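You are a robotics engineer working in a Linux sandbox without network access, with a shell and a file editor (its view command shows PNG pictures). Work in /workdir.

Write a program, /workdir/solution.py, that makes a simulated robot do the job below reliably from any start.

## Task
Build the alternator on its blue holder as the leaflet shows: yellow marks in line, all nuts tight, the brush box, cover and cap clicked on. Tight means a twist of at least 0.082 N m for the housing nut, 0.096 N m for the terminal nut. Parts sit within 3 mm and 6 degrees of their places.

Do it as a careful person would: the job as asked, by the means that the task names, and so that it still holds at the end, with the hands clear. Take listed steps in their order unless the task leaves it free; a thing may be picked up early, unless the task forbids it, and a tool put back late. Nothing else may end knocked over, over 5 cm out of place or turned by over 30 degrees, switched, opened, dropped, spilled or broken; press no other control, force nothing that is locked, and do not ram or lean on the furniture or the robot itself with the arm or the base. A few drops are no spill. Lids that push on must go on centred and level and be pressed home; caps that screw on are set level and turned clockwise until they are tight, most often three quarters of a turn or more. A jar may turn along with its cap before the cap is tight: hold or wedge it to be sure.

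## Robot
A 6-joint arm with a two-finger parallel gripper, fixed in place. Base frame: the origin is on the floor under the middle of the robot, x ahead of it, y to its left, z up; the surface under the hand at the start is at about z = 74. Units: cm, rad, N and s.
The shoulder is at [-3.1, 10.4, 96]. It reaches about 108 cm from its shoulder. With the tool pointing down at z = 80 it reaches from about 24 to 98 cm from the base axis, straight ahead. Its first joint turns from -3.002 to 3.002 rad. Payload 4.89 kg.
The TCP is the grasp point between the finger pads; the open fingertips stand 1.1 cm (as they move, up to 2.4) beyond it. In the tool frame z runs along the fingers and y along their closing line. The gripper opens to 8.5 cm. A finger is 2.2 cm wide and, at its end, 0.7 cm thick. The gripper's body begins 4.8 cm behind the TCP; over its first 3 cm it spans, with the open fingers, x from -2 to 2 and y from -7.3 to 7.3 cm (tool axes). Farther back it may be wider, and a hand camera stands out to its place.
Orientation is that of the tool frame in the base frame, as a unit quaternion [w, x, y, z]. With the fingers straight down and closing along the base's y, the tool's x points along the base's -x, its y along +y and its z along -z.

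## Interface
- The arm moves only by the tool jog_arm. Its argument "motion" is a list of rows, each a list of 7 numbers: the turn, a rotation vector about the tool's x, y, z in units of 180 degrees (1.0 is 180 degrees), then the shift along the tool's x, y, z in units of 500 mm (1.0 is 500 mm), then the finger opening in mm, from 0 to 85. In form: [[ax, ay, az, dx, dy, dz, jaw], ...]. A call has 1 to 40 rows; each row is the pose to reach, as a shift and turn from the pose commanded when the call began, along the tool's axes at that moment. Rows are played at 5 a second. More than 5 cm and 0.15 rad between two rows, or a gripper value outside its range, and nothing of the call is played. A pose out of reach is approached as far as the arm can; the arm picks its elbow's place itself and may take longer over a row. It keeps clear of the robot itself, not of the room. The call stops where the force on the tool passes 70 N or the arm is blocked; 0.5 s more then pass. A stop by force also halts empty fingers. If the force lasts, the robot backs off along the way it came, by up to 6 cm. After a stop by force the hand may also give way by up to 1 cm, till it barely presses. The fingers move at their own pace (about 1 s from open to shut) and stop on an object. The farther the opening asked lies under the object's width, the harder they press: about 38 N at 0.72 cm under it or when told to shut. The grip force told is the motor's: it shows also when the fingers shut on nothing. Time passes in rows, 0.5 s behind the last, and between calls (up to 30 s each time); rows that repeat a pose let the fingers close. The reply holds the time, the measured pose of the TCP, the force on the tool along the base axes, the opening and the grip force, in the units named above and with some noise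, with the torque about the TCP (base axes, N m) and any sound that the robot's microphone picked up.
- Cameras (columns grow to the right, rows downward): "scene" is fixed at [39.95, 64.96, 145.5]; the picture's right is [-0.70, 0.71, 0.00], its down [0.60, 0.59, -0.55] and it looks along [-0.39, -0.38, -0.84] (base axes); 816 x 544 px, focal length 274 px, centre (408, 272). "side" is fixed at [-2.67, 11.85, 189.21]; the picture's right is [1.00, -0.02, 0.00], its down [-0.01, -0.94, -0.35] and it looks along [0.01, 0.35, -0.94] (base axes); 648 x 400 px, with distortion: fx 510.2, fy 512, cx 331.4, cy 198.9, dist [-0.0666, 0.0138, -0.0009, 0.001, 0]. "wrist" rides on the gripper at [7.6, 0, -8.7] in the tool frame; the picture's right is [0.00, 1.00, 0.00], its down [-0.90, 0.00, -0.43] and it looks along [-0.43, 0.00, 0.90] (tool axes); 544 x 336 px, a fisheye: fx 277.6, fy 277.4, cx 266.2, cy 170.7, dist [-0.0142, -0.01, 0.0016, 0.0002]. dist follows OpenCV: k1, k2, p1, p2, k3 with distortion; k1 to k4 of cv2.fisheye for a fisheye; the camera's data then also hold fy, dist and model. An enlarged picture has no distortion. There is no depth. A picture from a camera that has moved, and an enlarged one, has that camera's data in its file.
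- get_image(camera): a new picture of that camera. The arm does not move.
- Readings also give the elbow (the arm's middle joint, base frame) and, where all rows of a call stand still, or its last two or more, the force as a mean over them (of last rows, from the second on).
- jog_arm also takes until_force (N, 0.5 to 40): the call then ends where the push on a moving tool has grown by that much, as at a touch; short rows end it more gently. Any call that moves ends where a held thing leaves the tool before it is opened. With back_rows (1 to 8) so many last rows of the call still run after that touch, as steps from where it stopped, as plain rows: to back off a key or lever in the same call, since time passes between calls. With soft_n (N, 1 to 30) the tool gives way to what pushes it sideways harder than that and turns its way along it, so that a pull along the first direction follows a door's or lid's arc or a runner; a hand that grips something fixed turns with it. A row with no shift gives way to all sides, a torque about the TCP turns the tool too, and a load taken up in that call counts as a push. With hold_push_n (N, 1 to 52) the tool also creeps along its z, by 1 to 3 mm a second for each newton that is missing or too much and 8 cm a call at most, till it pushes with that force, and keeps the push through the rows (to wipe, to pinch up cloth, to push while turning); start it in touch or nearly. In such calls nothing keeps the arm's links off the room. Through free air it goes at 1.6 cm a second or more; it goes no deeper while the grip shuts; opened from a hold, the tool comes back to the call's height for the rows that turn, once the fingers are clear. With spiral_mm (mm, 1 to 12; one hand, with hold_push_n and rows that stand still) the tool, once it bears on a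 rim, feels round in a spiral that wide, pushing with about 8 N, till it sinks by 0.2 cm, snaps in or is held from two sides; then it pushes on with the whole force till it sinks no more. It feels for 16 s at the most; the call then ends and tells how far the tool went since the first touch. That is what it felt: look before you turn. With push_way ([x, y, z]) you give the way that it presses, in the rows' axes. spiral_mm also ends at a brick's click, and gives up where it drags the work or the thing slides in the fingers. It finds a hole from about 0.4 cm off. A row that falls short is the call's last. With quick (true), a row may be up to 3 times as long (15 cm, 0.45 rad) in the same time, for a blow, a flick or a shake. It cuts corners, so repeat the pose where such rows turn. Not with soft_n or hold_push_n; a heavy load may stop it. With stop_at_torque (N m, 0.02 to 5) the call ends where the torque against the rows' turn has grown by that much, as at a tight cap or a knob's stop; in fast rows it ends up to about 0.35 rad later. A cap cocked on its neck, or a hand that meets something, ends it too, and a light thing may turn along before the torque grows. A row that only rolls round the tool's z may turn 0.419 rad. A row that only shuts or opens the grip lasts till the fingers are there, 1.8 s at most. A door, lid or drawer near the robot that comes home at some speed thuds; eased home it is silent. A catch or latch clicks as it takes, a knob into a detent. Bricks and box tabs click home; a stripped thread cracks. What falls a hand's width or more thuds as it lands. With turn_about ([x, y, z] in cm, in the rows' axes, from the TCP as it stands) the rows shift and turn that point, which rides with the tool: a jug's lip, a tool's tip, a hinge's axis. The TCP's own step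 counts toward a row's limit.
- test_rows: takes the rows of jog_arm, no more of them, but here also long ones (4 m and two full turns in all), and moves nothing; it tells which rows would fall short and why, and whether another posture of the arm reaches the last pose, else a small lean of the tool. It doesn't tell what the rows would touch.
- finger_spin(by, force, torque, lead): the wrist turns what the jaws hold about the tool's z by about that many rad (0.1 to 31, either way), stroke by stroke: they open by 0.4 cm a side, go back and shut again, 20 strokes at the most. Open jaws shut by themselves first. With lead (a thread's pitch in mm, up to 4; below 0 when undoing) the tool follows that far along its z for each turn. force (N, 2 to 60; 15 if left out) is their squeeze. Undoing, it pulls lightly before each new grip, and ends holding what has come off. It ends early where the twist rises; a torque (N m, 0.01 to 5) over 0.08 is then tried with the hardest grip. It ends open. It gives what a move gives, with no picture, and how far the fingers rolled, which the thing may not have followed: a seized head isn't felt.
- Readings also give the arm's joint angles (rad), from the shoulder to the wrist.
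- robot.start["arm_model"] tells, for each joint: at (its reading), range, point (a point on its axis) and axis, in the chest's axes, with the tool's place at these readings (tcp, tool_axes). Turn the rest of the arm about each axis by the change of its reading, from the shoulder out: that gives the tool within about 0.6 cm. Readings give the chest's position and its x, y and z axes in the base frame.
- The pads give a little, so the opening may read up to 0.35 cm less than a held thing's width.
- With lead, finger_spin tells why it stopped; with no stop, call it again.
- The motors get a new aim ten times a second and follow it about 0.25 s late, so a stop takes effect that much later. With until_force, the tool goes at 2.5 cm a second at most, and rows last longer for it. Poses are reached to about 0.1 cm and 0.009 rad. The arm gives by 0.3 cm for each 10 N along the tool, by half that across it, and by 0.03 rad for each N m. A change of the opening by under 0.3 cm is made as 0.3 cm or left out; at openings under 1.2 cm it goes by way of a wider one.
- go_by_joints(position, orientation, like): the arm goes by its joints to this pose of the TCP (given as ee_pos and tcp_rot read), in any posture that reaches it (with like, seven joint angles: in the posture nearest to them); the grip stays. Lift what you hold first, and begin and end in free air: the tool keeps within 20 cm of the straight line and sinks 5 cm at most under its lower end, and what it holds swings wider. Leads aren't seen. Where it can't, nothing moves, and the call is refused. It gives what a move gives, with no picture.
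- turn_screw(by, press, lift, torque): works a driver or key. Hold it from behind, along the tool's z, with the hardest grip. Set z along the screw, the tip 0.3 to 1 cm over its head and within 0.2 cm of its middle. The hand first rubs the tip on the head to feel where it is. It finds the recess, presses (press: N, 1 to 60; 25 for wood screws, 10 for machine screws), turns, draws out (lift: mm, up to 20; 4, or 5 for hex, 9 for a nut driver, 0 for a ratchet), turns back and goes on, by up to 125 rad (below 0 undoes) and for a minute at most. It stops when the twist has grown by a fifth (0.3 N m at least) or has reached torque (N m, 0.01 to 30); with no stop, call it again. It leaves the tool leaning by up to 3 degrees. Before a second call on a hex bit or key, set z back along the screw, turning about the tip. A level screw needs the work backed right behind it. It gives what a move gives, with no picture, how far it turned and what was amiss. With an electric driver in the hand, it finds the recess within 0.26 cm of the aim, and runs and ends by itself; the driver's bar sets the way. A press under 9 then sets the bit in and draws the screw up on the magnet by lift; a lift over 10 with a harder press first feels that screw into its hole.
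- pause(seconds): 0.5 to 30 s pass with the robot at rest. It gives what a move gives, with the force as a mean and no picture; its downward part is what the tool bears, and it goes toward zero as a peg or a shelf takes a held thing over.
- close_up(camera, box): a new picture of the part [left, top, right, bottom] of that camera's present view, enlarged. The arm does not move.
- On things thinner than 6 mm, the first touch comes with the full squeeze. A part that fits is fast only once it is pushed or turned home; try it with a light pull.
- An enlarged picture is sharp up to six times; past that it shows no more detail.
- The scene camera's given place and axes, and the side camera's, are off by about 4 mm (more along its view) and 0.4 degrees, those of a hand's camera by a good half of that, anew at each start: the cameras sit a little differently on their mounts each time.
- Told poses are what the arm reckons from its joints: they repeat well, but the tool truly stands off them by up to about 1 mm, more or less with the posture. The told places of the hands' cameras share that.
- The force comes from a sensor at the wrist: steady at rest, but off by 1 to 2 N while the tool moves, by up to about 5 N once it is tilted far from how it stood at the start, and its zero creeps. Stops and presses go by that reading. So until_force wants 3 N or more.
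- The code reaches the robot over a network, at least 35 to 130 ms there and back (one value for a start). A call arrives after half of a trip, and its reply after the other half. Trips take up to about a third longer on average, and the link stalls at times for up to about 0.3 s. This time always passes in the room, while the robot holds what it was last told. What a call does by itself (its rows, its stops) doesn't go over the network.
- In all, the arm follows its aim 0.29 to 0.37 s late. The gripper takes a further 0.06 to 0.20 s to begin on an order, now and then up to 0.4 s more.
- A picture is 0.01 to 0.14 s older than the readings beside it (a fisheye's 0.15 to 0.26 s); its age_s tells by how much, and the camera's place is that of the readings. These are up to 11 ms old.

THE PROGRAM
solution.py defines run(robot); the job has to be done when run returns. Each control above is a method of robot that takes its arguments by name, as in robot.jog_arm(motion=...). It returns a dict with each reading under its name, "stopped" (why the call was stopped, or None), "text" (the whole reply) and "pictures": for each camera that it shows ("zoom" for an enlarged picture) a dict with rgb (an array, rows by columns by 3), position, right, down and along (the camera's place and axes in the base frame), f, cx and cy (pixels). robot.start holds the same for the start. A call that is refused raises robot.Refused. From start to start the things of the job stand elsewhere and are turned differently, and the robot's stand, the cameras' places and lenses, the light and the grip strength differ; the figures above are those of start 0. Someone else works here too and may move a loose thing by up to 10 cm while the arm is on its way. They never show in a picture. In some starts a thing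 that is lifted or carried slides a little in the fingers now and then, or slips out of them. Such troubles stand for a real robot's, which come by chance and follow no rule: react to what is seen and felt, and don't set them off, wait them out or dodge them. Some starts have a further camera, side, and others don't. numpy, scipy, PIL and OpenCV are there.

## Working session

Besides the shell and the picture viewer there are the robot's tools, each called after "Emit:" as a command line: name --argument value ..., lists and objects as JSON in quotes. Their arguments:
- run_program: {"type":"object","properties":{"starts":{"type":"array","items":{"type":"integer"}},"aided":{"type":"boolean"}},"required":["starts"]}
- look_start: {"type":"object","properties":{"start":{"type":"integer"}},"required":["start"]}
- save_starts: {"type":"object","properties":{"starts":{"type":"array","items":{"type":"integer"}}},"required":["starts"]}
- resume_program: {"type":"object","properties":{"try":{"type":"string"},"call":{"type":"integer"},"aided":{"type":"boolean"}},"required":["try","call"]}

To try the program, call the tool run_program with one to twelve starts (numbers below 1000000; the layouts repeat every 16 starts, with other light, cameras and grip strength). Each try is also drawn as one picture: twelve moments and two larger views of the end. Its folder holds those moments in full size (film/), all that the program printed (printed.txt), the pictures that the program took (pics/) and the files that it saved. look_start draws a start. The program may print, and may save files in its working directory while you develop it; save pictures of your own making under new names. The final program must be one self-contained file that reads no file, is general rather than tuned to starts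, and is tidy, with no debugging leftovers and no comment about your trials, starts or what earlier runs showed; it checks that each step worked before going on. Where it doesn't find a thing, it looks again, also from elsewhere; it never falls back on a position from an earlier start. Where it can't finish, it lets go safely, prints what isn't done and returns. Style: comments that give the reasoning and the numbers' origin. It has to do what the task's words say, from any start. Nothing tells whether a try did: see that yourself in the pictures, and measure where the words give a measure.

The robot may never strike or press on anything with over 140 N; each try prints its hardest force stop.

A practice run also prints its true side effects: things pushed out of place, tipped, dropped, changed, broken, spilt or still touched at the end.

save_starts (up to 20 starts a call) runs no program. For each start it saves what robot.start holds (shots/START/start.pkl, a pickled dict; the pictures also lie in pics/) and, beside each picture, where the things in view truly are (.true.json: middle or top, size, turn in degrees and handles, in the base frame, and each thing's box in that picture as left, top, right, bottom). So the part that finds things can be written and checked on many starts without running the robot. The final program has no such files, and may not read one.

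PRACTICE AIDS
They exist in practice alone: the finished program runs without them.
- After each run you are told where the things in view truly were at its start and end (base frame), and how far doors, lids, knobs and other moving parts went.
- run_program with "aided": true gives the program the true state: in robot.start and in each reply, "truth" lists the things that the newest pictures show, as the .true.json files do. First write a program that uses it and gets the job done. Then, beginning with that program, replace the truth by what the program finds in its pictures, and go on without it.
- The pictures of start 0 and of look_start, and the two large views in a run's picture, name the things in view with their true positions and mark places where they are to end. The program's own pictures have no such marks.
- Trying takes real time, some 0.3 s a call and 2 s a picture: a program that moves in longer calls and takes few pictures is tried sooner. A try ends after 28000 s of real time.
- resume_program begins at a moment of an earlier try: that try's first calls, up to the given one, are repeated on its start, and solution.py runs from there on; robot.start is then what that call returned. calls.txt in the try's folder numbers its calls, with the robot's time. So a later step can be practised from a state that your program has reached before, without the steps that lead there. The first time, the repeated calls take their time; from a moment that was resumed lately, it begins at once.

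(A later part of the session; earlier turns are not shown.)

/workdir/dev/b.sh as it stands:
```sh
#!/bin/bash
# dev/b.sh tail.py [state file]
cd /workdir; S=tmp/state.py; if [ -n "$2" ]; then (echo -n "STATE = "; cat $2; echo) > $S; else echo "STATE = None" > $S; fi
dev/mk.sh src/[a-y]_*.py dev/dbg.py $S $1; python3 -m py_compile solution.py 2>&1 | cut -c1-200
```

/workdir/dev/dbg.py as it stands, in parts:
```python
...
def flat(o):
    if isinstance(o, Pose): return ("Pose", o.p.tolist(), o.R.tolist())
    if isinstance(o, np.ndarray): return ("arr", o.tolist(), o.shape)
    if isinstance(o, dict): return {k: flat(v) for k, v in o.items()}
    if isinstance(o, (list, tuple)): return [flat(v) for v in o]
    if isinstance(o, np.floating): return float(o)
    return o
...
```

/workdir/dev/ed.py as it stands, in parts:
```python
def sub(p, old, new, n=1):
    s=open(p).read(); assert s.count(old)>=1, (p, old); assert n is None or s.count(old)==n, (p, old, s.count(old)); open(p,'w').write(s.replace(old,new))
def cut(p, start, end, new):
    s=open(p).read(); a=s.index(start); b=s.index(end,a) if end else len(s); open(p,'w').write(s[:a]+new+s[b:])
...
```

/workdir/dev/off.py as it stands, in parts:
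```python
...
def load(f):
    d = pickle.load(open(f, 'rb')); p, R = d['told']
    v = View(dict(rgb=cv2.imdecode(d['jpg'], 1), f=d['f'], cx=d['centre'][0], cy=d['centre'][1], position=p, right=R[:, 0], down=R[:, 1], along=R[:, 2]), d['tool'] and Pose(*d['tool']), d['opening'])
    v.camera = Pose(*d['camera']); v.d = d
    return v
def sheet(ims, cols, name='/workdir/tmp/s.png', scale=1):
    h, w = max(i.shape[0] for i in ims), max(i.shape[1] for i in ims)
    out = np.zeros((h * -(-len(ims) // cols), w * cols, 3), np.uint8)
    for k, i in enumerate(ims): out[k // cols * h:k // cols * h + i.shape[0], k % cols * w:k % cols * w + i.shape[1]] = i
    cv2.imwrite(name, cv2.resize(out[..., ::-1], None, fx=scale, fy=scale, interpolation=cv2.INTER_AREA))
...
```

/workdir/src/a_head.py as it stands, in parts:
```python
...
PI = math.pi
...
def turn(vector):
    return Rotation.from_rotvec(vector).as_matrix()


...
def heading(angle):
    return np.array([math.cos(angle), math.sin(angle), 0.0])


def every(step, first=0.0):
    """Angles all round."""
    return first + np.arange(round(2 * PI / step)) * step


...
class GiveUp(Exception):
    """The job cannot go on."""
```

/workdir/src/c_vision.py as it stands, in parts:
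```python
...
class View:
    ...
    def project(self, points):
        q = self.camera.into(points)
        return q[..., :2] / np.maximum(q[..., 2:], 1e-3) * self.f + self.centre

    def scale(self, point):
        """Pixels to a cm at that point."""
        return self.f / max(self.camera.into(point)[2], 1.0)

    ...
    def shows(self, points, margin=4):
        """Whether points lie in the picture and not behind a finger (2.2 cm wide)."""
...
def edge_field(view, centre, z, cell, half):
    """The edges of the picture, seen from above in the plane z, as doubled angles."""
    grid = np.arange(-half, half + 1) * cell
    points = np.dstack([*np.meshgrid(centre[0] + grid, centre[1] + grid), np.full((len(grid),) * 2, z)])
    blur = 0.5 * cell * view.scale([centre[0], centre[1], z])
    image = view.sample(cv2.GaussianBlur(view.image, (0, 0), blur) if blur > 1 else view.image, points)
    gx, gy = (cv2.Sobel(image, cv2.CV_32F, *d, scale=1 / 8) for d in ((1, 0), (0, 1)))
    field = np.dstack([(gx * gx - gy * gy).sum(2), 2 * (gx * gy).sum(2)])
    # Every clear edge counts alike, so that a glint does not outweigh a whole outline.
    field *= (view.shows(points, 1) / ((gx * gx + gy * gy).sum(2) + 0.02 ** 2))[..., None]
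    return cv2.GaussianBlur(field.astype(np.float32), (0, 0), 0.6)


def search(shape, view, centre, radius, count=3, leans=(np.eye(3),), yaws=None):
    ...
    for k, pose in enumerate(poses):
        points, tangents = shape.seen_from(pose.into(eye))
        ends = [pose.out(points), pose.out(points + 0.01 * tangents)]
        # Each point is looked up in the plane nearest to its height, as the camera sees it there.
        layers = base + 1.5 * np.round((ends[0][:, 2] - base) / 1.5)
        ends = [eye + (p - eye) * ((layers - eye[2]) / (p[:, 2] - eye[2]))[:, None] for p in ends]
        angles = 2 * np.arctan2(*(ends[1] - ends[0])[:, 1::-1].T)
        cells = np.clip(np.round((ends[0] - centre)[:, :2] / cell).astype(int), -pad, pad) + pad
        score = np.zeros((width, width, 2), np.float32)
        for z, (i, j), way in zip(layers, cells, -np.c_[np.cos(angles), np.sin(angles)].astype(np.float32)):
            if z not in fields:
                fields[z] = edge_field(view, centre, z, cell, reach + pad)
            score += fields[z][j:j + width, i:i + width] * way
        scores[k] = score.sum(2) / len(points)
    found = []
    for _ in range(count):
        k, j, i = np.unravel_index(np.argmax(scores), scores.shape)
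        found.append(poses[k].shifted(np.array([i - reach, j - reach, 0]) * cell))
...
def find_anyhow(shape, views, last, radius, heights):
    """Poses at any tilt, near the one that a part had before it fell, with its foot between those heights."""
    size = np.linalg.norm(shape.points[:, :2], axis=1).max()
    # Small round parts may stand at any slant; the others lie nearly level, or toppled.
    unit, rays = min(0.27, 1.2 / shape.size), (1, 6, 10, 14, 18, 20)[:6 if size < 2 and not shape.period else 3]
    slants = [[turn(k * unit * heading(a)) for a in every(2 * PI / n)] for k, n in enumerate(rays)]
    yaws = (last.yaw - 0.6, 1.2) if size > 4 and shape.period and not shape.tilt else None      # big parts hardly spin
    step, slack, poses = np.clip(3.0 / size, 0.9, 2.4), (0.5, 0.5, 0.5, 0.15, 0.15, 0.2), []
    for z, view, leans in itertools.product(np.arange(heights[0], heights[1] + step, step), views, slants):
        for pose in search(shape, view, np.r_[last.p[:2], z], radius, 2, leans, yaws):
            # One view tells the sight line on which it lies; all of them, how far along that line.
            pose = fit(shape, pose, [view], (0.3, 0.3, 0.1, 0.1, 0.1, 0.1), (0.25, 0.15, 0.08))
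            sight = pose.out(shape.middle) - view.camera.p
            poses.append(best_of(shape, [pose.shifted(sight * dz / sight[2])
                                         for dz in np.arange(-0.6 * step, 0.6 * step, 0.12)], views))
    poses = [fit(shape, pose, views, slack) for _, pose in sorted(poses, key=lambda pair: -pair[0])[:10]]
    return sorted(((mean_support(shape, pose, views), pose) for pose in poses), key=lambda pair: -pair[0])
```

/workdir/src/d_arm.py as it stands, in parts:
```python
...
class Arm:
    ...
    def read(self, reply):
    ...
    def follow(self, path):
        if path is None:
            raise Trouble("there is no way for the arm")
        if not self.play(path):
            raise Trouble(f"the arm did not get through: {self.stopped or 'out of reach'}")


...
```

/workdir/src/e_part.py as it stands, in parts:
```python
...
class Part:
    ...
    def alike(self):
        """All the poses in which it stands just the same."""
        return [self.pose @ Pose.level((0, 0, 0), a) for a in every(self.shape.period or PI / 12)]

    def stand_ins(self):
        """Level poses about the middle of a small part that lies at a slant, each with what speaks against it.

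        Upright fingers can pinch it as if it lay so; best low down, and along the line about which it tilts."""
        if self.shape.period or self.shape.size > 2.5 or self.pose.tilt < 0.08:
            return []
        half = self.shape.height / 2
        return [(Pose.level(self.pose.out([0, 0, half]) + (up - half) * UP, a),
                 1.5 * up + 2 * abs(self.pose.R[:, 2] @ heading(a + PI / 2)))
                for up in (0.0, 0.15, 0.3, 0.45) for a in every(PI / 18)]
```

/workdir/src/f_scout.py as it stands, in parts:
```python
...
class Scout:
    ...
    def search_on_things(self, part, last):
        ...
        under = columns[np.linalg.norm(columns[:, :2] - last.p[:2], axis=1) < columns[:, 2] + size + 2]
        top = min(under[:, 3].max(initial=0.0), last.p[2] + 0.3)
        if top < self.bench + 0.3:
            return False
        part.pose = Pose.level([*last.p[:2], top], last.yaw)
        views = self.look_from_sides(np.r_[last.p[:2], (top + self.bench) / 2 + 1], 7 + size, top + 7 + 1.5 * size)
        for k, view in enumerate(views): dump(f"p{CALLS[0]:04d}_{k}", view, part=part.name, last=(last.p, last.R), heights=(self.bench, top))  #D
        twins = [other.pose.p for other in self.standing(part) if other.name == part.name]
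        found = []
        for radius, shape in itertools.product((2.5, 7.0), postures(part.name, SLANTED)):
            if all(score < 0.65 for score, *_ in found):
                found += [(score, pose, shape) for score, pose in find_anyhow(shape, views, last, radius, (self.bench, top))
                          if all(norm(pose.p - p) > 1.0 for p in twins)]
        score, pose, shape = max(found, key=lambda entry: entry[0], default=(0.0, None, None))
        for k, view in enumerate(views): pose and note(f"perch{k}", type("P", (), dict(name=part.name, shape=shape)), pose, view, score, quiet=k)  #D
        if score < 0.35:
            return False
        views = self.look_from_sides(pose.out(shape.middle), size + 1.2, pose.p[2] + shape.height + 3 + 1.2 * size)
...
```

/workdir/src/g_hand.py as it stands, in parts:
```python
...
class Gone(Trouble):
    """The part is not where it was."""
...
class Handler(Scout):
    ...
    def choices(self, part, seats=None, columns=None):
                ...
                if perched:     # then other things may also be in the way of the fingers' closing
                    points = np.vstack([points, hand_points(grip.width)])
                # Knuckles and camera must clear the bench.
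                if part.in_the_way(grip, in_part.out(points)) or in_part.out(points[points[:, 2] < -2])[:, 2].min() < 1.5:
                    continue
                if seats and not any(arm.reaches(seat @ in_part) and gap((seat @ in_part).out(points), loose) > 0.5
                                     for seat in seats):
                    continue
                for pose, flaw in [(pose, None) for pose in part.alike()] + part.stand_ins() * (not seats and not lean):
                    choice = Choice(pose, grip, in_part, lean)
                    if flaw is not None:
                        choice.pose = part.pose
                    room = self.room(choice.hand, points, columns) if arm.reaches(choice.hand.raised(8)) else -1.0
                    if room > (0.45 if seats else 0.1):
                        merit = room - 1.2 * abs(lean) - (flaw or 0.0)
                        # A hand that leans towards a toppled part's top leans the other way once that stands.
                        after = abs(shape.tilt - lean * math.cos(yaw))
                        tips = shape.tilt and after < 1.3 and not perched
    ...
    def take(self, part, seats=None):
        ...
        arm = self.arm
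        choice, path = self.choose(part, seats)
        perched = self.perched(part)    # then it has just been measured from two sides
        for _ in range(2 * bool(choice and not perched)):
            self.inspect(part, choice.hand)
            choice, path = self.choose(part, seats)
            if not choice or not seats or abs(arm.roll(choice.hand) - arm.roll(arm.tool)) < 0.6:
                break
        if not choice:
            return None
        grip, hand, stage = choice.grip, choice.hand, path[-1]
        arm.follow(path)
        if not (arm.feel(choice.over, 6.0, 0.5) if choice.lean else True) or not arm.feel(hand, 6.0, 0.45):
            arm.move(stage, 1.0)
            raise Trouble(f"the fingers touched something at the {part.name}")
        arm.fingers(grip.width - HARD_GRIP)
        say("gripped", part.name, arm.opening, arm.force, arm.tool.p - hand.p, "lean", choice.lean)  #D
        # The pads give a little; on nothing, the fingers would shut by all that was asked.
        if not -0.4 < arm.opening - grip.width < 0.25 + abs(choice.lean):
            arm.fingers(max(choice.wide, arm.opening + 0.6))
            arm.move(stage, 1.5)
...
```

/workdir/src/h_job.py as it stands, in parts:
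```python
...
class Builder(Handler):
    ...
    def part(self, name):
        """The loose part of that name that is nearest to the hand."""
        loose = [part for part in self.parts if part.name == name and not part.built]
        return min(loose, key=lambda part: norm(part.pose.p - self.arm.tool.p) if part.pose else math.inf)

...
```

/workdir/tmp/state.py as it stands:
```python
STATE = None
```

```bash
cd /workdir; for d in runs/02[5-9]_* runs/03[0-8]_*; do [ -f $d/printed.txt ] || continue; grep -nE -B1 -A3 "left the tool|did not come along|no longer sits" $d/printed.txt | grep -vE "^--" | cut -c1-125 | sed "s/^/$(basename $d) /" | grep -E "Trying|grip |search|perchclose0|hand " | sed 's/the arm did not get through: //' ; done | head -70
```

```text
025_start0 38-[148 241s] grip rotor [-31.003  52.94   74.09 ] 2.095 tilt 0.003 sup 0.65 d=[0.005 0.022 0.021] r=[-0.002 -0.002 -0.001]
025_start0 39:Trying again: stopped in row 6: the held thing left the tool; the commanded pose is now the m
025_start0 40-[161 252s] search rotor [-31.019  52.818  74.117]
025_start1 16:Trying again: stopped in row 12: the held thing left the tool; the commanded pose is now the 
025_start1 17-[71 130s] search regulator [40.024 56.77  74.1  ]
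025_start1 34:Trying again: stopped in row 8: the held thing left the tool; the commanded pose is now the m
025_start1 35-[130 218s] search large bearing [70.585 41.82  74.025]
030_start4 10:Trying again: stopped in row 17: the held thing left the tool; the commanded pose is now the 
030_start4 11-[53 109s] search rotor 0.0 (array([13.025, 41.968, 73.936]), 6.36541662669309e-23)
030_start4 38-[144 240s] grip large bearing [35.936 30.083 74.   ] 1.832 tilt 0.002 sup 0.94 d=[-0.013  0.039 -0.002] r=[ 0.001 -0.001  
030_start4 39:Trying again: stopped in row 13: the held thing left the tool; the commanded pose is now the 
030_start4 40-[153 252s] search large bearing 0.0 None
030_start4 41-[161 263s] search large bearing 0.0 None
030_start4 42-[180 286s] search large bearing 0.0 None
031_start8 13-[73 130s] grip drive end housing [42.91  14.709 74.108] -2.078 tilt 0.000 sup 0.85 d=[-0.016 -0.002 -0.012] r=[ 0.    -0. 
031_start8 14:Trying again: stopped in row 7: the held thing left the tool; the commanded pose is now the m
031_start8 15-[81 142s] search drive end housing 0.0 (array([42.667, 14.962, 74.106]), -2.0553747958141675)
031_start8 25-[114 190s] grip large bearing [ 51.677 -39.127  74.034] 1.046 tilt 0.003 sup 0.92 d=[ 0.01  -0.053 -0.006] r=[ 0.    -0.00
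031_start8 26:Trying again: stopped in row 10: the held thing left the tool; the commanded pose is now the 
031_start8 28-[131 232s] perchclose0 large bearing [ 58.678 -25.486  74.068] -0.0 tilt 0.008 sup 0.83 
032_start10 42:Trying again: stopped in row 15: the held thing left the tool; the commanded pose is now the 
032_start10 44-[308 603s] perchclose0 small bearing [42.275 61.53  74.007] 0.033 tilt 0.042 sup 0.59 
033_start45 70-[253 453s] grip slip ring housing [37.456 86.538 73.954] 2.022 tilt 0.001 sup 0.88 d=[-0.005 -0.062 -0.02 ] r=[ 0.    -0.0
033_start45 71:Trying again: stopped in row 5: the held thing left the tool; the commanded pose is now the m
033_start45 72-[264 468s] search slip ring housing 0.0 (array([37.204, 86.304, 73.99 ]), 2.032981495845254)
034_start32 22-[97 150s] grip large bearing [ 8.369 68.193 73.968] 2.094 tilt 0.002 sup 0.89 d=[ 0.026 -0.038  0.037] r=[-0.001 -0.002 -0
034_start32 23:Trying again: stopped in row 12: the held thing left the tool; the commanded pose is now the 
034_start32 25-[114 197s] perchclose0 large bearing [ 3.075 56.855 79.179] -0.117 tilt 0.706 sup 0.88 
034_start32 264-[769 1432s] grip cover [32.476 83.127 74.002] 2.984 tilt 0.001 sup 0.90 d=[ 0.015 -0.072  0.   ] r=[-0.001 -0.     0.003]
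034_start32 265:Trying again: stopped in row 6: the held thing left the tool; the commanded pose is now the 
034_start32 267-[786 1490s] perchclose0 cover [30.327 76.396 74.045] 2.846 tilt 0.003 sup 0.90 
034_start36 50-[174 299s] grip rotor [12.847 41.779 74.056] 2.618 tilt 0.001 sup 0.78 d=[ 0.001 -0.013  0.102] r=[ 0.001 -0.001 -0.   ]
034_start36 51:Trying again: stopped in row 6: the held thing left the tool; the commanded pose is now the m
034_start36 52-[182 310s] search rotor 0.0 (array([13.014, 41.824, 73.904]), -7.290836125118165e-23)
034_start36 132-[424 810s] grip housing nut [72.062 23.    74.102] 0.701 tilt 0.000 sup 1.00 d=[0.034 0.06  0.03 ] r=[ 0.    -0.    -0.00
034_start36 133:Trying again: stopped in row 7: the held thing left the tool; the commanded pose is now the 
034_start36 134-[433 823s] search housing nut 0.0 (array([66.774, 28.904, 74.029]), 0.5359748882005945)
034_start36 247-[720 1308s] grip rectifier [63.854 38.631 74.023] -0.651 tilt 0.000 sup 0.86 d=[ 0.003 -0.005  0.003] r=[ 0.  0. -0.]
034_start36 248:Trying again: stopped in row 6: the held thing left the tool; the commanded pose is now the 
034_start36 250-[737 1369s] perchclose0 rectifier [60.319 36.209 74.052] -0.696 tilt 0.004 sup 0.92 
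034_start38 21-[76 154s] grip drive end housing [20.952 56.073 74.038] 2.144 tilt 0.002 sup 0.88 d=[ 0.01  -0.012 -0.008] r=[-0.001 -0.00
034_start38 22:Trying again: stopped in row 6: the held thing left the tool; the commanded pose is now the m
034_start38 23-[87 168s] search drive end housing 0.0 (array([20.914, 56.038, 74.074]), 2.1431421763357292)
038_start55 24:Trying again: stopped in row 6: the held thing left the tool; the commanded pose is now the m
038_start55 26-[102 218s] perchclose0 large bearing [53.574 40.759 76.692] -0.019 tilt 1.362 sup 0.39 
038_start55 27-[106 221s] search large bearing 0.0 None
038_start55 98-[392 732s] grip slip ring housing [34.874 58.07  74.091] -0.66 tilt 0.001 sup 0.93 d=[ 0.009  0.006 -0.02 ] r=[ 0.001  0. 
038_start55 99:Trying again: stopped in row 6: the held thing left the tool; the commanded pose is now the m
038_start55 101-[409 791s] perchclose0 slip ring housing [41.482 54.525 74.102] -0.694 tilt 0.002 sup 0.83 
```

```bash
cd /workdir; cat dev/r6.py; cat dev/r7.py; cat tmp/v2.py; cat dev/off.py; cat dev/mk.sh dev/ed.py
```

```text
import random
class Dropper(Builder):
    def bring(self, part, seats):
        if part.name in self.todo:
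            off = self.todo.pop(part.name)
            arm, above = self.arm, SEATS[part.name][3]
            arm.snapped = False
            self.fetch(part, seats)
            seat = max(seats, key=lambda s: (arm.reaches(self.hand_for(s)), -abs(arm.roll(self.hand_for(s)) - arm.roll(arm.tool))))
            way = part.pose.p - seat.p; way = way * [1, 1, 0] / norm(way[:2])
            goal = self.hand_for(seat).raised(above + 1.0).shifted(off * way)
            if off: goal = goal.raised(lift_needed((goal @ self.in_hand).out(part.shape.underside()), self.columns()))
            self.go(goal); say("DROP", part.name, "off", off, "height", self.depth(seat))
            arm.fingers(self.grip.width + 0.5); arm.rest(); arm.fingers(self.grip.width - HARD_GRIP)
            raise Trouble("dropped on purpose")
        return super().bring(part, seats)
def run(robot):
    robot = Spy(robot)
    w = restore(Dropper, robot, STATE); w.todo = dict(DROPS)
    try:
        w.assemble(list(DROPS))
    except (Trouble, GiveUp, robot.Refused) as reason:
        print(f"Stopped, as {reason}.")
    w.leave()
import random
TRUE = {"stator": "wound stator", "rotor": "small rotor", "sleeve": "bearing sleeve", "rectifier": "small rectifier", "regulator": "blue regulator", "bush": "terminal bush", "cover": "end cover", "cap": "terminal cap"}
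class Dropper(Builder):
    def bring(self, part, seats):
        if self.todo.get(part.name):
            off = self.todo[part.name].pop()
            arm, above = self.arm, SEATS[part.name][3]
            arm.snapped = False
            self.fetch(part, seats)
            seat = max(seats, key=lambda s: (arm.reaches(self.hand_for(s)), -abs(arm.roll(self.hand_for(s)) - arm.roll(arm.tool))))
            way = part.pose.p - seat.p; way = way * [1, 1, 0] / norm(way[:2])
            goal = self.hand_for(seat).raised(above + 1.0).shifted(off * way)
            if off: goal = goal.raised(lift_needed((goal @ self.in_hand).out(part.shape.underside()), self.columns()))
            self.go(goal); say("DROP", part.name, "off", off, "height", self.depth(seat))
            arm.fingers(self.grip.width + 0.5); arm.rest(); arm.fingers(self.grip.width - HARD_GRIP)
            r = self.robot.get_image(camera="wrist"); t = r.get("truth") or []; t = t["things"] if isinstance(t, dict) else t
            say("TRUE", [(self.holder.pose.into(x["centre"]).round(1).tolist(), x.get("tilt")) for x in t if x["name"] == TRUE.get(part.name, part.name)])
            checkpoint(self, "drop" + part.name)
            raise Trouble("dropped on purpose")
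        return super().bring(part, seats)
    def assemble(self, names):
        for name in names:
            try:
                super().assemble([name])
            except GiveUp as reason:
                say("FAILED", name, reason)
                if name == "slip ring housing": raise
                self.leave()
                for part in self.parts:
                    if part.name == name and not part.built: part.built = True
    def fasten(self, name, studs):
        for stud in studs[:2]:
            nut = self.part(name)
            if name == "housing nut": self.todo[name] = [self.rng.choice(OFFS)]
            self.persist(nut, functools.partial(self.start_nut, nut, stud))
            if name == "housing nut": self.leave_nut(nut)
            else: self.persist(nut, functools.partial(self.run_down, nut))
OFFS = (0, 1.0, 2.0, 3.5, 5.0, 7.0)
def run(robot):
    robot = Spy(robot)
    w = Dropper(robot); w.rng = random.Random(int(robot.start["pictures"]["wrist"]["rgb"].sum()))
    w.todo = {name: [w.rng.choice(OFFS)] for name in list(SEATS)[FIRST:]}
    try:
        w.build()
    except (Trouble, GiveUp, robot.Refused) as reason:
        print(f"Stopped, as {reason}.")
    w.leave()
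    print("." * 1500)
exec(open('/workdir/dev/off.py').read())
import collections
ims=[]
for pat in sys.argv[1:]:
  for f0 in sorted(glob.glob(f'/workdir/runs/{pat}*_0.pk')):
    views=[load(f) for f in sorted(glob.glob(f0.replace('_0.pk','_?.pk')))]; d=views[0].d
    found=[]; t=time.time()
    for radius,shape in itertools.product((2.5,7.0),postures(d['part'],SLANTED)):
        if all(s<0.65 for s,*_ in found):
            r=find_anyhow(shape,views,Pose(*d['last']),radius,d['heights']); found+=[(s,p,shape) for s,p in r]
            print(f0[14:],d['part'],radius,shape.tilt,[(round(s,2),p.p,round(p.tilt,2)) for s,p in r[:2]],round(time.time()-t))
    s,p,shape=max(found,key=lambda e:e[0])
    for v in views:
        im=v.rgb.copy()
        for u in v.project(visible_edges(shape,p,v)[0]): cv2.circle(im,(int(u[0]*8),int(u[1]*8)),6,(0,255,0),-1,cv2.LINE_AA,3)
        c=v.project(p.out(shape.middle)); h=(shape.size+2.5)*v.scale(p.p)
        ims.append(cv2.warpAffine(im,np.array([[175/h,0,175-c[0]*175/h],[0,175/h,175-c[1]*175/h]]),(350,350)))
sheet(ims,4)
import pickle, glob, sys, time
for f in sorted(glob.glob('/workdir/src/[a-y]_*.py')): exec(open(f).read())
np.set_printoptions(suppress=True, precision=2, linewidth=170)
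def load(f):
    d = pickle.load(open(f, 'rb')); p, R = d['told']
    v = View(dict(rgb=cv2.imdecode(d['jpg'], 1), f=d['f'], cx=d['centre'][0], cy=d['centre'][1], position=p, right=R[:, 0], down=R[:, 1], along=R[:, 2]), d['tool'] and Pose(*d['tool']), d['opening'])
    v.camera = Pose(*d['camera']); v.d = d
    return v
def sheet(ims, cols, name='/workdir/tmp/s.png', scale=1):
    h, w = max(i.shape[0] for i in ims), max(i.shape[1] for i in ims)
    out = np.zeros((h * -(-len(ims) // cols), w * cols, 3), np.uint8)
    for k, i in enumerate(ims): out[k // cols * h:k // cols * h + i.shape[0], k % cols * w:k % cols * w + i.shape[1]] = i
    cv2.imwrite(name, cv2.resize(out[..., ::-1], None, fx=scale, fy=scale, interpolation=cv2.INTER_AREA))
RUNS = sorted(glob.glob('/workdir/runs/01[89]_*/truth.pk'), key=lambda f: int(f.split('start')[1].split('/')[0]))
NAMES = {'wound stator': 'stator', 'small rotor': 'rotor', 'bearing sleeve': 'sleeve', 'small rectifier': 'rectifier', 'blue regulator': 'regulator', 'terminal bush': 'bush', 'end cover': 'cover', 'terminal cap': 'cap'}
def survey(f):
    d = pickle.load(open(f, 'rb')); H = Pose(*d['holder']); things = []
    for t in d['truth']:
        n = NAMES.get(t['name'], t['name']); pose = Pose.level([*t['centre'][:2], t['foot_top_z'][0]], math.radians(t['yaw']))
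        off = {'rectifier': (0, -1.33, 0), 'brush box': (0, .68, 0), 'drive end housing': (-.28, 0, 0)}.get(n, (0, 0, 0))
        things.append((n, pose @ Pose(off)))
    return H, [load(g) for g in sorted(glob.glob(f.replace('truth.pk', 's*.pk')))], things
#!/bin/bash
cd /workdir; cat "$@" > solution.py; true
def sub(p, old, new, n=1):
    s=open(p).read(); assert s.count(old)>=1, (p, old); assert n is None or s.count(old)==n, (p, old, s.count(old)); open(p,'w').write(s.replace(old,new))
def cut(p, start, end, new):
    s=open(p).read(); a=s.index(start); b=s.index(end,a) if end else len(s); open(p,'w').write(s[:a]+new+s[b:])
A,B,V,W,D,E,F,G,H=['/workdir/src/'+n+'.py' for n in 'a_head b_shapes c_vision c_wmap d_arm e_part f_scout g_hand h_job'.split()]
```

```bash
cd /workdir; cp -r src old/src_1040
python3 - <<'E'
exec(open('dev/ed.py').read())
sub(V,'''    field = np.dstack([(gx * gx - gy * gy).sum(2), 2 * (gx * gy).sum(2)])
    # Every clear edge counts alike, so that a glint does not outweigh a whole outline.
    field *= (view.shows(points, 1) / ((gx * gx + gy * gy).sum(2) + 0.02 ** 2))[..., None]
    return cv2.GaussianBlur(field.astype(np.float32), (0, 0), 0.6)
''','''    # Every clear edge counts alike, so that a glint does not outweigh a whole outline.
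    weight = view.shows(points, 1) / ((gx * gx + gy * gy).sum(2) + 0.02 ** 2)
    return [cv2.GaussianBlur(np.float32(part.sum(2) * weight), (0, 0), 0.6) for part in (gx * gx - gy * gy, 2 * gx * gy)]
''')
cut(V,'''        score = np.zeros((width, width, 2), np.float32)
''','''    found = []
''','''        ways = -np.c_[np.cos(angles), np.sin(angles)] / len(points)
        for z, (i, j), way in zip(layers.tolist(), cells.tolist(), ways.tolist()):
            if z not in fields:
                fields[z] = edge_field(view, centre, z, cell, reach + pad)
            for field, share in zip(fields[z], way):
                cv2.scaleAdd(field[j:j + width, i:i + width], share, scores[k], scores[k])
''')
E
ls runs/038_start5[59]/p*_0.pk runs/038_start4[89]/p*_0.pk; time python3 tmp/v2.py 038_start55/p0708 038_start55/p0525
```

```text
runs/038_start48/p0180_0.pk
runs/038_start48/p0216_0.pk
runs/038_start48/p0287_0.pk
runs/038_start48/p0358_0.pk
runs/038_start49/p0254_0.pk
runs/038_start49/p0292_0.pk
runs/038_start49/p0336_0.pk
runs/038_start49/p0396_0.pk
runs/038_start55/p0096_0.pk
runs/038_start55/p0155_0.pk
runs/038_start55/p0287_0.pk
runs/038_start55/p0354_0.pk
runs/038_start55/p0403_0.pk
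runs/038_start55/p0525_0.pk
runs/038_start55/p0585_0.pk
runs/038_start55/p0644_0.pk
runs/038_start55/p0676_0.pk
runs/038_start55/p0708_0.pk
runs/038_start59/p0192_0.pk
runs/038_start59/p0236_0.pk
runs/038_start59/p0428_0.pk
runs/038_start59/p0482_0.pk
runs/038_start59/p0559_0.pk
runs/038_start59/p0682_0.pk
runs/038_start59/p0769_0.pk
runs/038_start59/p0860_0.pk
038_start55/p0708_0.pk brush box 2.5 0.0 [(0.39, array([56.05, 40.84, 74.71]), 0.1), (0.36, array([58.16, 37.77, 86.08]), 0.31)] 67
038_start55/p0708_0.pk brush box 7.0 0.0 [(0.44, array([60.63, 34.01, 74.94]), 0.57), (0.44, array([60.38, 44.42, 77.03]), 0.39)] 196
038_start55/p0525_0.pk housing nut 2.5 0.0 [(0.58, array([47.31, 48.16, 75.17]), 0.08), (0.48, array([47.03, 47.58, 74.93]), 0.5)] 3
038_start55/p0525_0.pk housing nut 2.5 1.5707963267948966 [(0.57, array([51.68, 43.62, 75.19]), 0.55), (0.55, array([52.08, 43.17, 75.17]), 0.51)] 18
038_start55/p0525_0.pk housing nut 7.0 0.0 [(0.63, array([47.24, 48.23, 74.61]), 0.03), (0.61, array([55.98, 45.37, 87.67]), 0.05)] 25
038_start55/p0525_0.pk housing nut 7.0 1.5707963267948966 [(0.59, array([52.19, 42.24, 80.4 ]), 0.57), (0.57, array([52.79, 42.1 , 77.89]), 0.38)] 62
real	4m18.409s
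user	4m15.852s
sys	0m2.824s
```

```bash
cd /workdir; for s in 55 59; do echo == $s; grep -nE -A9 "DROP housing nut" runs/038_start$s/printed.txt | cut -c1-150 | grep -v Trying; done; grep -nE -A12 "DROP regulator" runs/038_start59/printed.txt | cut -c1-150;  grep -nE -A8 "DROP s[lm]" runs/038_start4[89]/printed.txt | cut -c14-150 | grep -v Trying
```

```text
== 55
112:[440 851s] DROP housing nut off 5.0 height 3.97
113-[441 853s] SOUND heard: thud
114-[444 856s] TRUE [([29.6, 5.3, 0.4], 0), ([9.8, -21.1, 0.4], 0), ([25.2, -12.3, 0.4], 0), ([5.4, 9.3, 0.4], 0)]
116-[451 866s] search housing nut 0.0 (array([66.322, 48.128, 74.121]), 0.3659635382147224)
117-[456 872s] look housing nut [66.378 48.144 74.198] 0.522 tilt 0.000 sup 0.92 
118-[461 880s] gripped housing nut 1.2 [ 0.22 -0.52  1.33] [-0.003 -0.002  0.027] lean 0.4
119-[462 880s] grip housing nut [66.336 48.178 74.216] -0.519 tilt 0.003 sup 0.87 d=[-0.001  0.053 -0.02 ] r=[-0.    -0.001 -0.006]
120-[467 887s] hand housing nut [59.588 27.711 77.157] -0.716 tilt 0.001 sup 0.87 d=[0. 0. 0.] r=[0. 0. 0.]
121-[469 891s] set down housing nut [59.573 27.762 74.127] 0.12
--
133:[511 955s] DROP housing nut off 1.0 height 4.034
134-[512 956s] SOUND heard: thud
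135-[515 959s] TRUE [([29.6, 5.3, 0.4], 0), ([-0.6, -14.7, 0.4], 180), ([25.2, -12.3, 0.4], 0), ([4.3, 4.3, 13.0], 0)]
137-[525 977s] perch0 housing nut [47.24  48.23  74.609] 0.75 tilt 0.026 sup 0.63 
138-[531 1017s] perchclose0 housing nut [47.164 48.321 74.677] 0.77 tilt 0.132 sup 0.46 
139-[534 1020s] search housing nut 0.0 (array([45.172, 35.454, 74.129]), 0.25737575582283917)
140-[537 1024s] look housing nut [45.179 35.461 74.149] 0.256 tilt 0.000 sup 0.63 
141-[540 1027s] look2_0.0 housing nut [45.185 35.46  74.152] 0.278 tilt 0.000 sup 0.64 
142-[543 1034s] gripped housing nut 1.2 [-0.23 -0.68  0.65] [ 0.025 -0.01  -0.002] lean 0.0
== 59
138:[468 814s] DROP housing nut off 2.0 height 4.043
139-[472 818s] TRUE [([29.4, 1.1, 0.5], 0), ([18.4, -6.7, 0.4], 0), ([3.9, -18.5, 0.4], 0), ([4.5, 2.3, 12.6], 0)]
141-[482 835s] perch0 housing nut [ 64.049 -11.97   86.112] 0.647 tilt 0.012 sup 0.90 
142-[488 862s] perchclose0 housing nut [ 64.029 -11.954  86.202] 0.655 tilt 0.005 sup 0.91 
143-[491 869s] gripped housing nut 1.2 [-0.17  0.02  0.83] [-0.042 -0.055  0.038] lean 0.0
144-[492 869s] grip housing nut [ 64.006 -11.972  86.182] -1.446 tilt 0.006 sup 0.97 d=[ 0.025 -0.015  0.02 ] r=[ 0.002 -0.001  0.006]
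145-[498 876s] hand housing nut [48.588 -4.39  77.066] -1.347 tilt 0.005 sup 0.97 d=[0. 0. 0.] r=[0. 0. 0.]
146-[500 880s] set down housing nut [48.581 -4.378 74.037] 0.059
147-[507 885s] look housing nut [48.588 -4.363 74.06 ] 0.747 tilt 0.000 sup 0.91 
--
158:[543 940s] DROP housing nut off 3.5 height 4.036
159-[544 942s] SOUND heard: thud
160-[547 944s] TRUE [([29.4, 1.1, 0.5], 0), ([-2.2, -7.7, 0.6], 90), ([3.9, -18.5, 0.4], 0), ([4.3, 4.3, 13.1], 0)]
162-[559 962s] perch0 housing nut [57.532  0.757 74.418] 0.926 tilt 0.097 sup 0.63 
163-[567 1002s] perchclose0 housing nut [57.549  0.883 74.055] 0.951 tilt 0.218 sup 0.45 
164-[575 1009s] search housing nut 1.571 (array([53.905, -4.988, 74.048]), -0.788636064268852)
165-[580 1017s] look housing nut [53.841 -5.177 74.07 ] 0.897 tilt 0.000 sup 0.96 
166-[584 1020s] look2_1.6 housing nut [53.869 -5.212 74.003] 0.897 tilt 0.000 sup 0.95 
167-[590 1038s] gripped housing nut 1.36 [ 2.51 -1.34 -0.24] [-0.005 -0.031  0.029] lean 0.95
189:[666 1136s] DROP regulator off 5.0 height 3.215
190-[667 1138s] SOUND heard: thud, thud
191-[670 1140s] TRUE [([3.4, -22.8, 0.9], 0)]
192-Trying again: dropped on purpose.
193-[682 1158s] perch0 regulator [ 57.412 -10.033  75.325] 0.954 tilt 0.586 sup 0.34 
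194-[690 1195s] search regulator 0.0 (array([ 38.919, -10.658,  74.076]), 2.537958874035266)
195-[695 1201s] look regulator [ 38.954 -10.657  74.068] 2.535 tilt 0.000 sup 0.93 
196-[699 1208s] gripped regulator 1.4 [0.28 0.95 0.57] [-0.004  0.007  0.004] lean 0.0
197-[700 1208s] grip regulator [ 38.936 -10.634  74.021] -0.612 tilt 0.003 sup 0.97 d=[0.028 0.009 0.047] r=[-0.     0.003  0.005]
198-[705 1214s] hand regulator [58.124 -7.122 88.799] -1.581 tilt 0.182 sup 0.74 d=[0.382 0.003 0.086] r=[-0.     0.187  0.005]
199-[707 1217s] lowered depth 1.378 tips 13.815 F [ 0.1 -0.1  1.4] T [0.03 0.01 0.01] w 1.4 stopped in row 4: the force on 
200-[708 1217s] hand regulator [58.061 -7.544 87.467] -1.579 tilt 0.004 sup 0.70 d=[0. 0. 0.] r=[0. 0. 0.]
201-[709 1227s] spiral depth 1.242 tips 13.655 F [-0.73  1.03  8.53] T [ 0.01 -0.19  0.01] w 1.4  
t48/printed.txt:46:[166 267s] DROP small bearing off 1.0 height 6.171
t48/printed.txt-47-[170 271s] TRUE [([2.1, -1.3, 10.0], 180)]
t48/printed.txt-49-[180 288s] perch0 small bearing [ 4.532 55.541 83.711] -0.015 tilt 0.053 sup 0.79 
t48/printed.txt-50-[186 320s] perchclose0 small bearing [ 4.553 55.526 83.598] -0.014 tilt 0.025 sup 0.92 
t48/printed.txt-51-[186 320s] FAILED small bearing the fingers cannot get at the small bearing
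t48/printed.txt-52-[194 328s] look sleeve [-11.885  36.281  74.03 ] 0.0 tilt 0.000 sup 1.00 
t48/printed.txt-53-[198 335s] gripped sleeve 3.28 [0.3  0.18 0.74] [ 0.015  0.009 -0.003] lean 0.0
t48/printed.txt-54-[199 335s] grip sleeve [-11.893  36.275  74.059] 2.881 tilt 0.006 sup 0.99 d=[-0.006  0.007 -0.029] r=[-0.    -0.006 -
t48/printed.txt:55:[202 340s] DROP sleeve off 0 height 6.032
t48/printed.txt-56-[206 344s] TRUE [([-0.2, 0.0, 10.5], 16)]
t48/printed.txt-58-[216 359s] perch0 sleeve [ 4.921 58.773 84.788] -0.019 tilt 1.356 sup 0.65 
t48/printed.txt-59-[222 387s] perchclose0 sleeve [ 4.91  58.736 84.702] 0.002 tilt 1.400 sup 0.52 
t48/printed.txt-60-[226 390s] search sleeve 0.0 None
t48/printed.txt-61-[234 400s] search sleeve 0.0 None
t48/printed.txt-62-[258 423s] search sleeve 0.0 (array([20.698, 75.187, 74.116]), -4.940976261008451e-14)
t48/printed.txt-63-[258 423s] FAILED sleeve the fingers cannot get at the sleeve

t48/printed.txt:67:[273 458s] DROP slip ring housing off 2.0 height 8.156
t48/printed.txt-68-[277 462s] TRUE [([-6.0, 7.4, 9.1], 82)]
t48/printed.txt-70-[287 477s] perch0 slip ring housing [ 2.251 56.471 77.038] -0.057 tilt 0.105 sup 0.51 
t48/printed.txt-71-[293 517s] perchclose0 slip ring housing [ 2.227 56.469 77.156] -0.064 tilt 0.114 sup 0.40 
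t48/printed.txt-72-[297 523s] search slip ring housing 0.0 None
t48/printed.txt-73-[305 533s] search slip ring housing 0.0 None
t48/printed.txt-74-[329 556s] search slip ring housing 0.0 None
t48/printed.txt-75-[352 580s] search slip ring housing 0.0 None

t49/printed.txt:59:[240 368s] DROP small bearing off 0 height 6.03
t49/printed.txt-60-[244 372s] TRUE [([0.0, 0.0, 10.9], 0)]
t49/printed.txt-62-[254 388s] perch0 small bearing [48.854 45.44  84.691] 0.006 tilt 0.025 sup 0.69 
t49/printed.txt-63-[260 420s] perchclose0 small bearing [48.865 45.463 84.507] 0.005 tilt 0.013 sup 0.71 
t49/printed.txt-64-[268 433s] CONFIRM small bearing [-0.057  0.042 10.544] off [-0.01   0.07   0.044] tilt 0.010 yaw 0.000 sup [0.751 0.5
t49/printed.txt-65-Done: small bearing.
t49/printed.txt-66-[272 437s] look sleeve [35.395 44.738 74.057] -0.0 tilt 0.000 sup 1.00 
t49/printed.txt-67-[275 445s] gripped sleeve 3.28 [-1.01 -0.59  0.45] [0.055 0.022 0.05 ] lean 0.0

t49/printed.txt:69:[278 450s] DROP sleeve off 1.0 height 6.145
t49/printed.txt-70-[282 454s] TRUE [([-0.0, -0.2, 13.7], 60)]
t49/printed.txt-72-[292 469s] perch0 sleeve [44.182 46.444 80.863] 0.084 tilt 1.333 sup 0.61 
t49/printed.txt-73-[298 509s] perchclose0 sleeve [44.208 46.485 81.181] 0.052 tilt 1.349 sup 0.45 
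t49/printed.txt-74-[301 516s] search sleeve 0.0 None
t49/printed.txt-75-[308 525s] search sleeve 0.0 (array([48.934, 69.494, 74.036]), -1.110140098255795e-14)
t49/printed.txt-76-[308 525s] FAILED sleeve the fingers cannot get at the sleeve
t49/printed.txt-77-[316 537s] look slip ring housing [ 2.617 60.9   73.995] -1.892 tilt 0.000 sup 0.96 

t49/printed.txt:80:[322 551s] DROP slip ring housing off 5.0 height 8.205
t49/printed.txt-81-[326 555s] TRUE [([-5.4, -2.6, 16.6], 26)]
t49/printed.txt-83-[336 571s] perch0 slip ring housing [50.599 45.921 74.488] -0.81 tilt 0.367 sup 0.37 
t49/printed.txt-84-[342 611s] perchclose0 slip ring housing [50.714 45.802 74.25 ] -0.8 tilt 0.378 sup 0.27 
t49/printed.txt-85-[345 614s] search slip ring housing 0.0 None
t49/printed.txt-86-[348 620s] search slip ring housing 0.0 None
t49/printed.txt-87-[371 644s] search slip ring housing 0.0 None
t49/printed.txt-88-[390 664s] search slip ring housing 0.0 None
```

```bash
cd /workdir; python3 - <<'E'
exec(open('dev/ed.py').read())
cut(V,'''    # Small round parts may stand at any slant''','''    yaws = (last.yaw''','''    # Small round parts may stand at any slant, and big ones may hang on the studs; the others lie nearly flat.
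    rings = 2 if shape.tilt or shape.period and size < 4 else 6 if size < 2 else 4
    unit = min(0.27, 1.2 / shape.size)
    slants = [[turn(k * unit * heading(a)) for a in every(2 * PI / n)]
              for k, n in enumerate((1, 6, 10, 14, 18, 20)[:rings])]
''')
sub(E,'''        """Level poses about the middle of a small part that lies at a slant, each with what speaks against it.

        Upright fingers can pinch it as if it lay so; best low down, and along the line about which it tilts."""
        if self.shape.period or self.shape.size > 2.5 or self.pose.tilt < 0.08:
            return []
''','''        """Level poses about the middle of a small part that lies awkwardly, each with what speaks against it.

        Upright fingers can pinch it as if it lay so; best low down, and along the line about which it tilts."""
        if self.shape.period or self.shape.size > 2.5:
            return []
''')
sub(G,'''                for pose, flaw in [(pose, None) for pose in part.alike()] + part.stand_ins() * (not seats and not lean):
''','''                stand_ins = part.stand_ins() if perched and not seats and not lean else []
                for pose, flaw in [(pose, None) for pose in part.alike()] + stand_ins:
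''')
sub(G,'''        if not choice:
            raise GiveUp(f"the fingers cannot get at the {part.name}")
        here''','''        if not choice:
            # So awkward a place is more likely a false find, and is not tried again.
            part.missed += 2 * [part.pose.p]
            raise Gone(f"the fingers cannot get at what seems to be the {part.name}")
        here''')
E
grep -n "missed" src/*.py; time python3 tmp/v2.py 038_start49/p0336 038_start48/p0287 038_start48/p0216 038_start49/p0292 038_start55/p0676 038_start59/p0860
```

```text
src/e_part.py:75:        self.missed = []                        # places where a close look did not find it
src/f_scout.py:195:        refuted = [[*p[:2], 1.5] for p in part.missed if sum(norm(p - q) < 1.5 for q in part.missed) > 1]
src/g_hand.py:135:            part.missed.append(part.pose.p)
src/g_hand.py:273:            part.missed += 2 * [part.pose.p]
038_start49/p0336_0.pk slip ring housing 2.5 0.0 [(0.35, array([46.43, 44.44, 81.46]), 0.16), (0.34, array([46.43, 44.58, 81.67]), 0.48)] 44
038_start49/p0336_0.pk slip ring housing 7.0 0.0 [(0.37, array([50.6 , 45.92, 74.49]), 0.37), (0.37, array([49.8 , 43.02, 73.65]), 0.49)] 115
038_start48/p0287_0.pk slip ring housing 2.5 0.0 [(0.51, array([ 2.25, 56.47, 77.04]), 0.11), (0.49, array([ 3.18, 56.06, 74.95]), 0.1)] 56
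038_start48/p0287_0.pk slip ring housing 7.0 0.0 [(0.51, array([ 2.25, 56.47, 77.04]), 0.11), (0.49, array([ 1.84, 56.76, 74.51]), 0.03)] 145
038_start48/p0216_0.pk sleeve 2.5 0.0 [(0.65, array([ 4.92, 58.77, 84.79]), 1.36), (0.6, array([ 5.25, 59.21, 80.76]), 1.32)] 9
038_start49/p0292_0.pk sleeve 2.5 0.0 [(0.56, array([49.11, 42.75, 84.47]), 1.34), (0.54, array([45.79, 46.38, 84.72]), 1.38)] 9
038_start49/p0292_0.pk sleeve 7.0 0.0 [(0.61, array([44.18, 46.44, 80.86]), 1.33), (0.6, array([44.31, 46.99, 80.93]), 1.35)] 24
038_start55/p0676_0.pk rectifier 2.5 0.0 [(0.87, array([56.95, 47.43, 87.18]), 0.2), (0.87, array([56.95, 47.43, 87.18]), 0.2)] 72
038_start59/p0860_0.pk brush box 2.5 0.0 [(0.47, array([ 61.61, -14.65,  78.91]), 0.26), (0.43, array([ 61.61, -14.66,  78.88]), 0.25)] 34
038_start59/p0860_0.pk brush box 7.0 0.0 [(0.46, array([61.2 , -7.1 , 73.59]), 0.04), (0.44, array([62.09, -7.61, 90.21]), 0.0)] 102
real	7m47.056s
user	7m44.669s
sys	0m0.987s
```

```bash
cd /workdir; python3 - <<'E'
exec(open('dev/ed.py').read())
sub(V,'''    # Small round parts may stand at any slant, and big ones may hang on the studs; the others lie nearly flat.
    rings = 2 if shape.tilt or shape.period and size < 4 else 6 if size < 2 else 4
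''','''    # Small round parts may stand at any slant; the others lie nearly level, or toppled.
    rings = 2 if shape.tilt or shape.period and size < 4 else 6 if size < 2 else 3
''')
E
cat > tmp/v5.py <<'E'
exec(open('/workdir/dev/off.py').read())
ims=[]
for f,c in (('038_start48/p0216',None),('038_start49/p0292',None),('038_start59/p0428',None),('038_start55/p0585',None)):
    for k in (0,1):
        v=load(f'/workdir/runs/{f}_{k}.pk'); p=np.array(v.d['last'][0]); p[2]=86
        c=v.project(p); h=4.5*v.scale(p)
        ims.append(cv2.warpAffine(v.rgb,np.array([[175/h,0,175-c[0]*175/h],[0,175/h,175-c[1]*175/h]]),(350,350)))
ims=ims[:4]+ims[6:]
for f in sorted(glob.glob('/workdir/runs/038_start59/v0[23]*look_sleeve.pk'))[1:2]+sorted(glob.glob('/workdir/runs/038_start48/v0194_look_sleeve.pk')):
    v=load(f); ims.append(cv2.resize(v.rgb,(350,350)))
sheet(ims,4)
E
python3 tmp/v5.py
```

```text
(no output)
```

View /workdir/tmp/s.png

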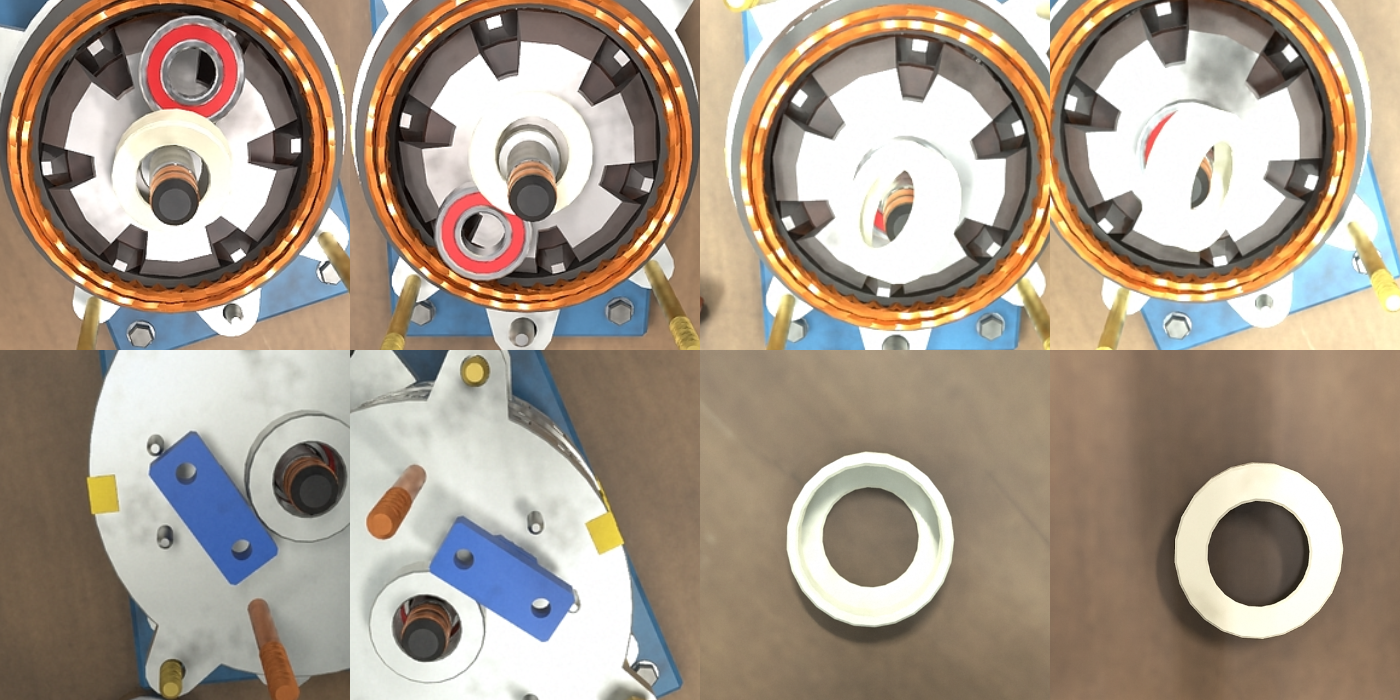

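```bash
cd /workdir; dev/b.sh dev/r0.py; cat dev/r0.py; grep -n "truth" solution.py; rm -rf runs/01[0-7]_*/pics runs/02[0-9]_*/pics
```

```text
2278:            with open("trace.pk", "ab") as h: pickle.dump((CALLS[0], name, kw, {k: v for k, v in r.items() if k not in ("pictures", "truth")}), h)
2321:    t = robot.get_image(camera="wrist").get("truth")
```

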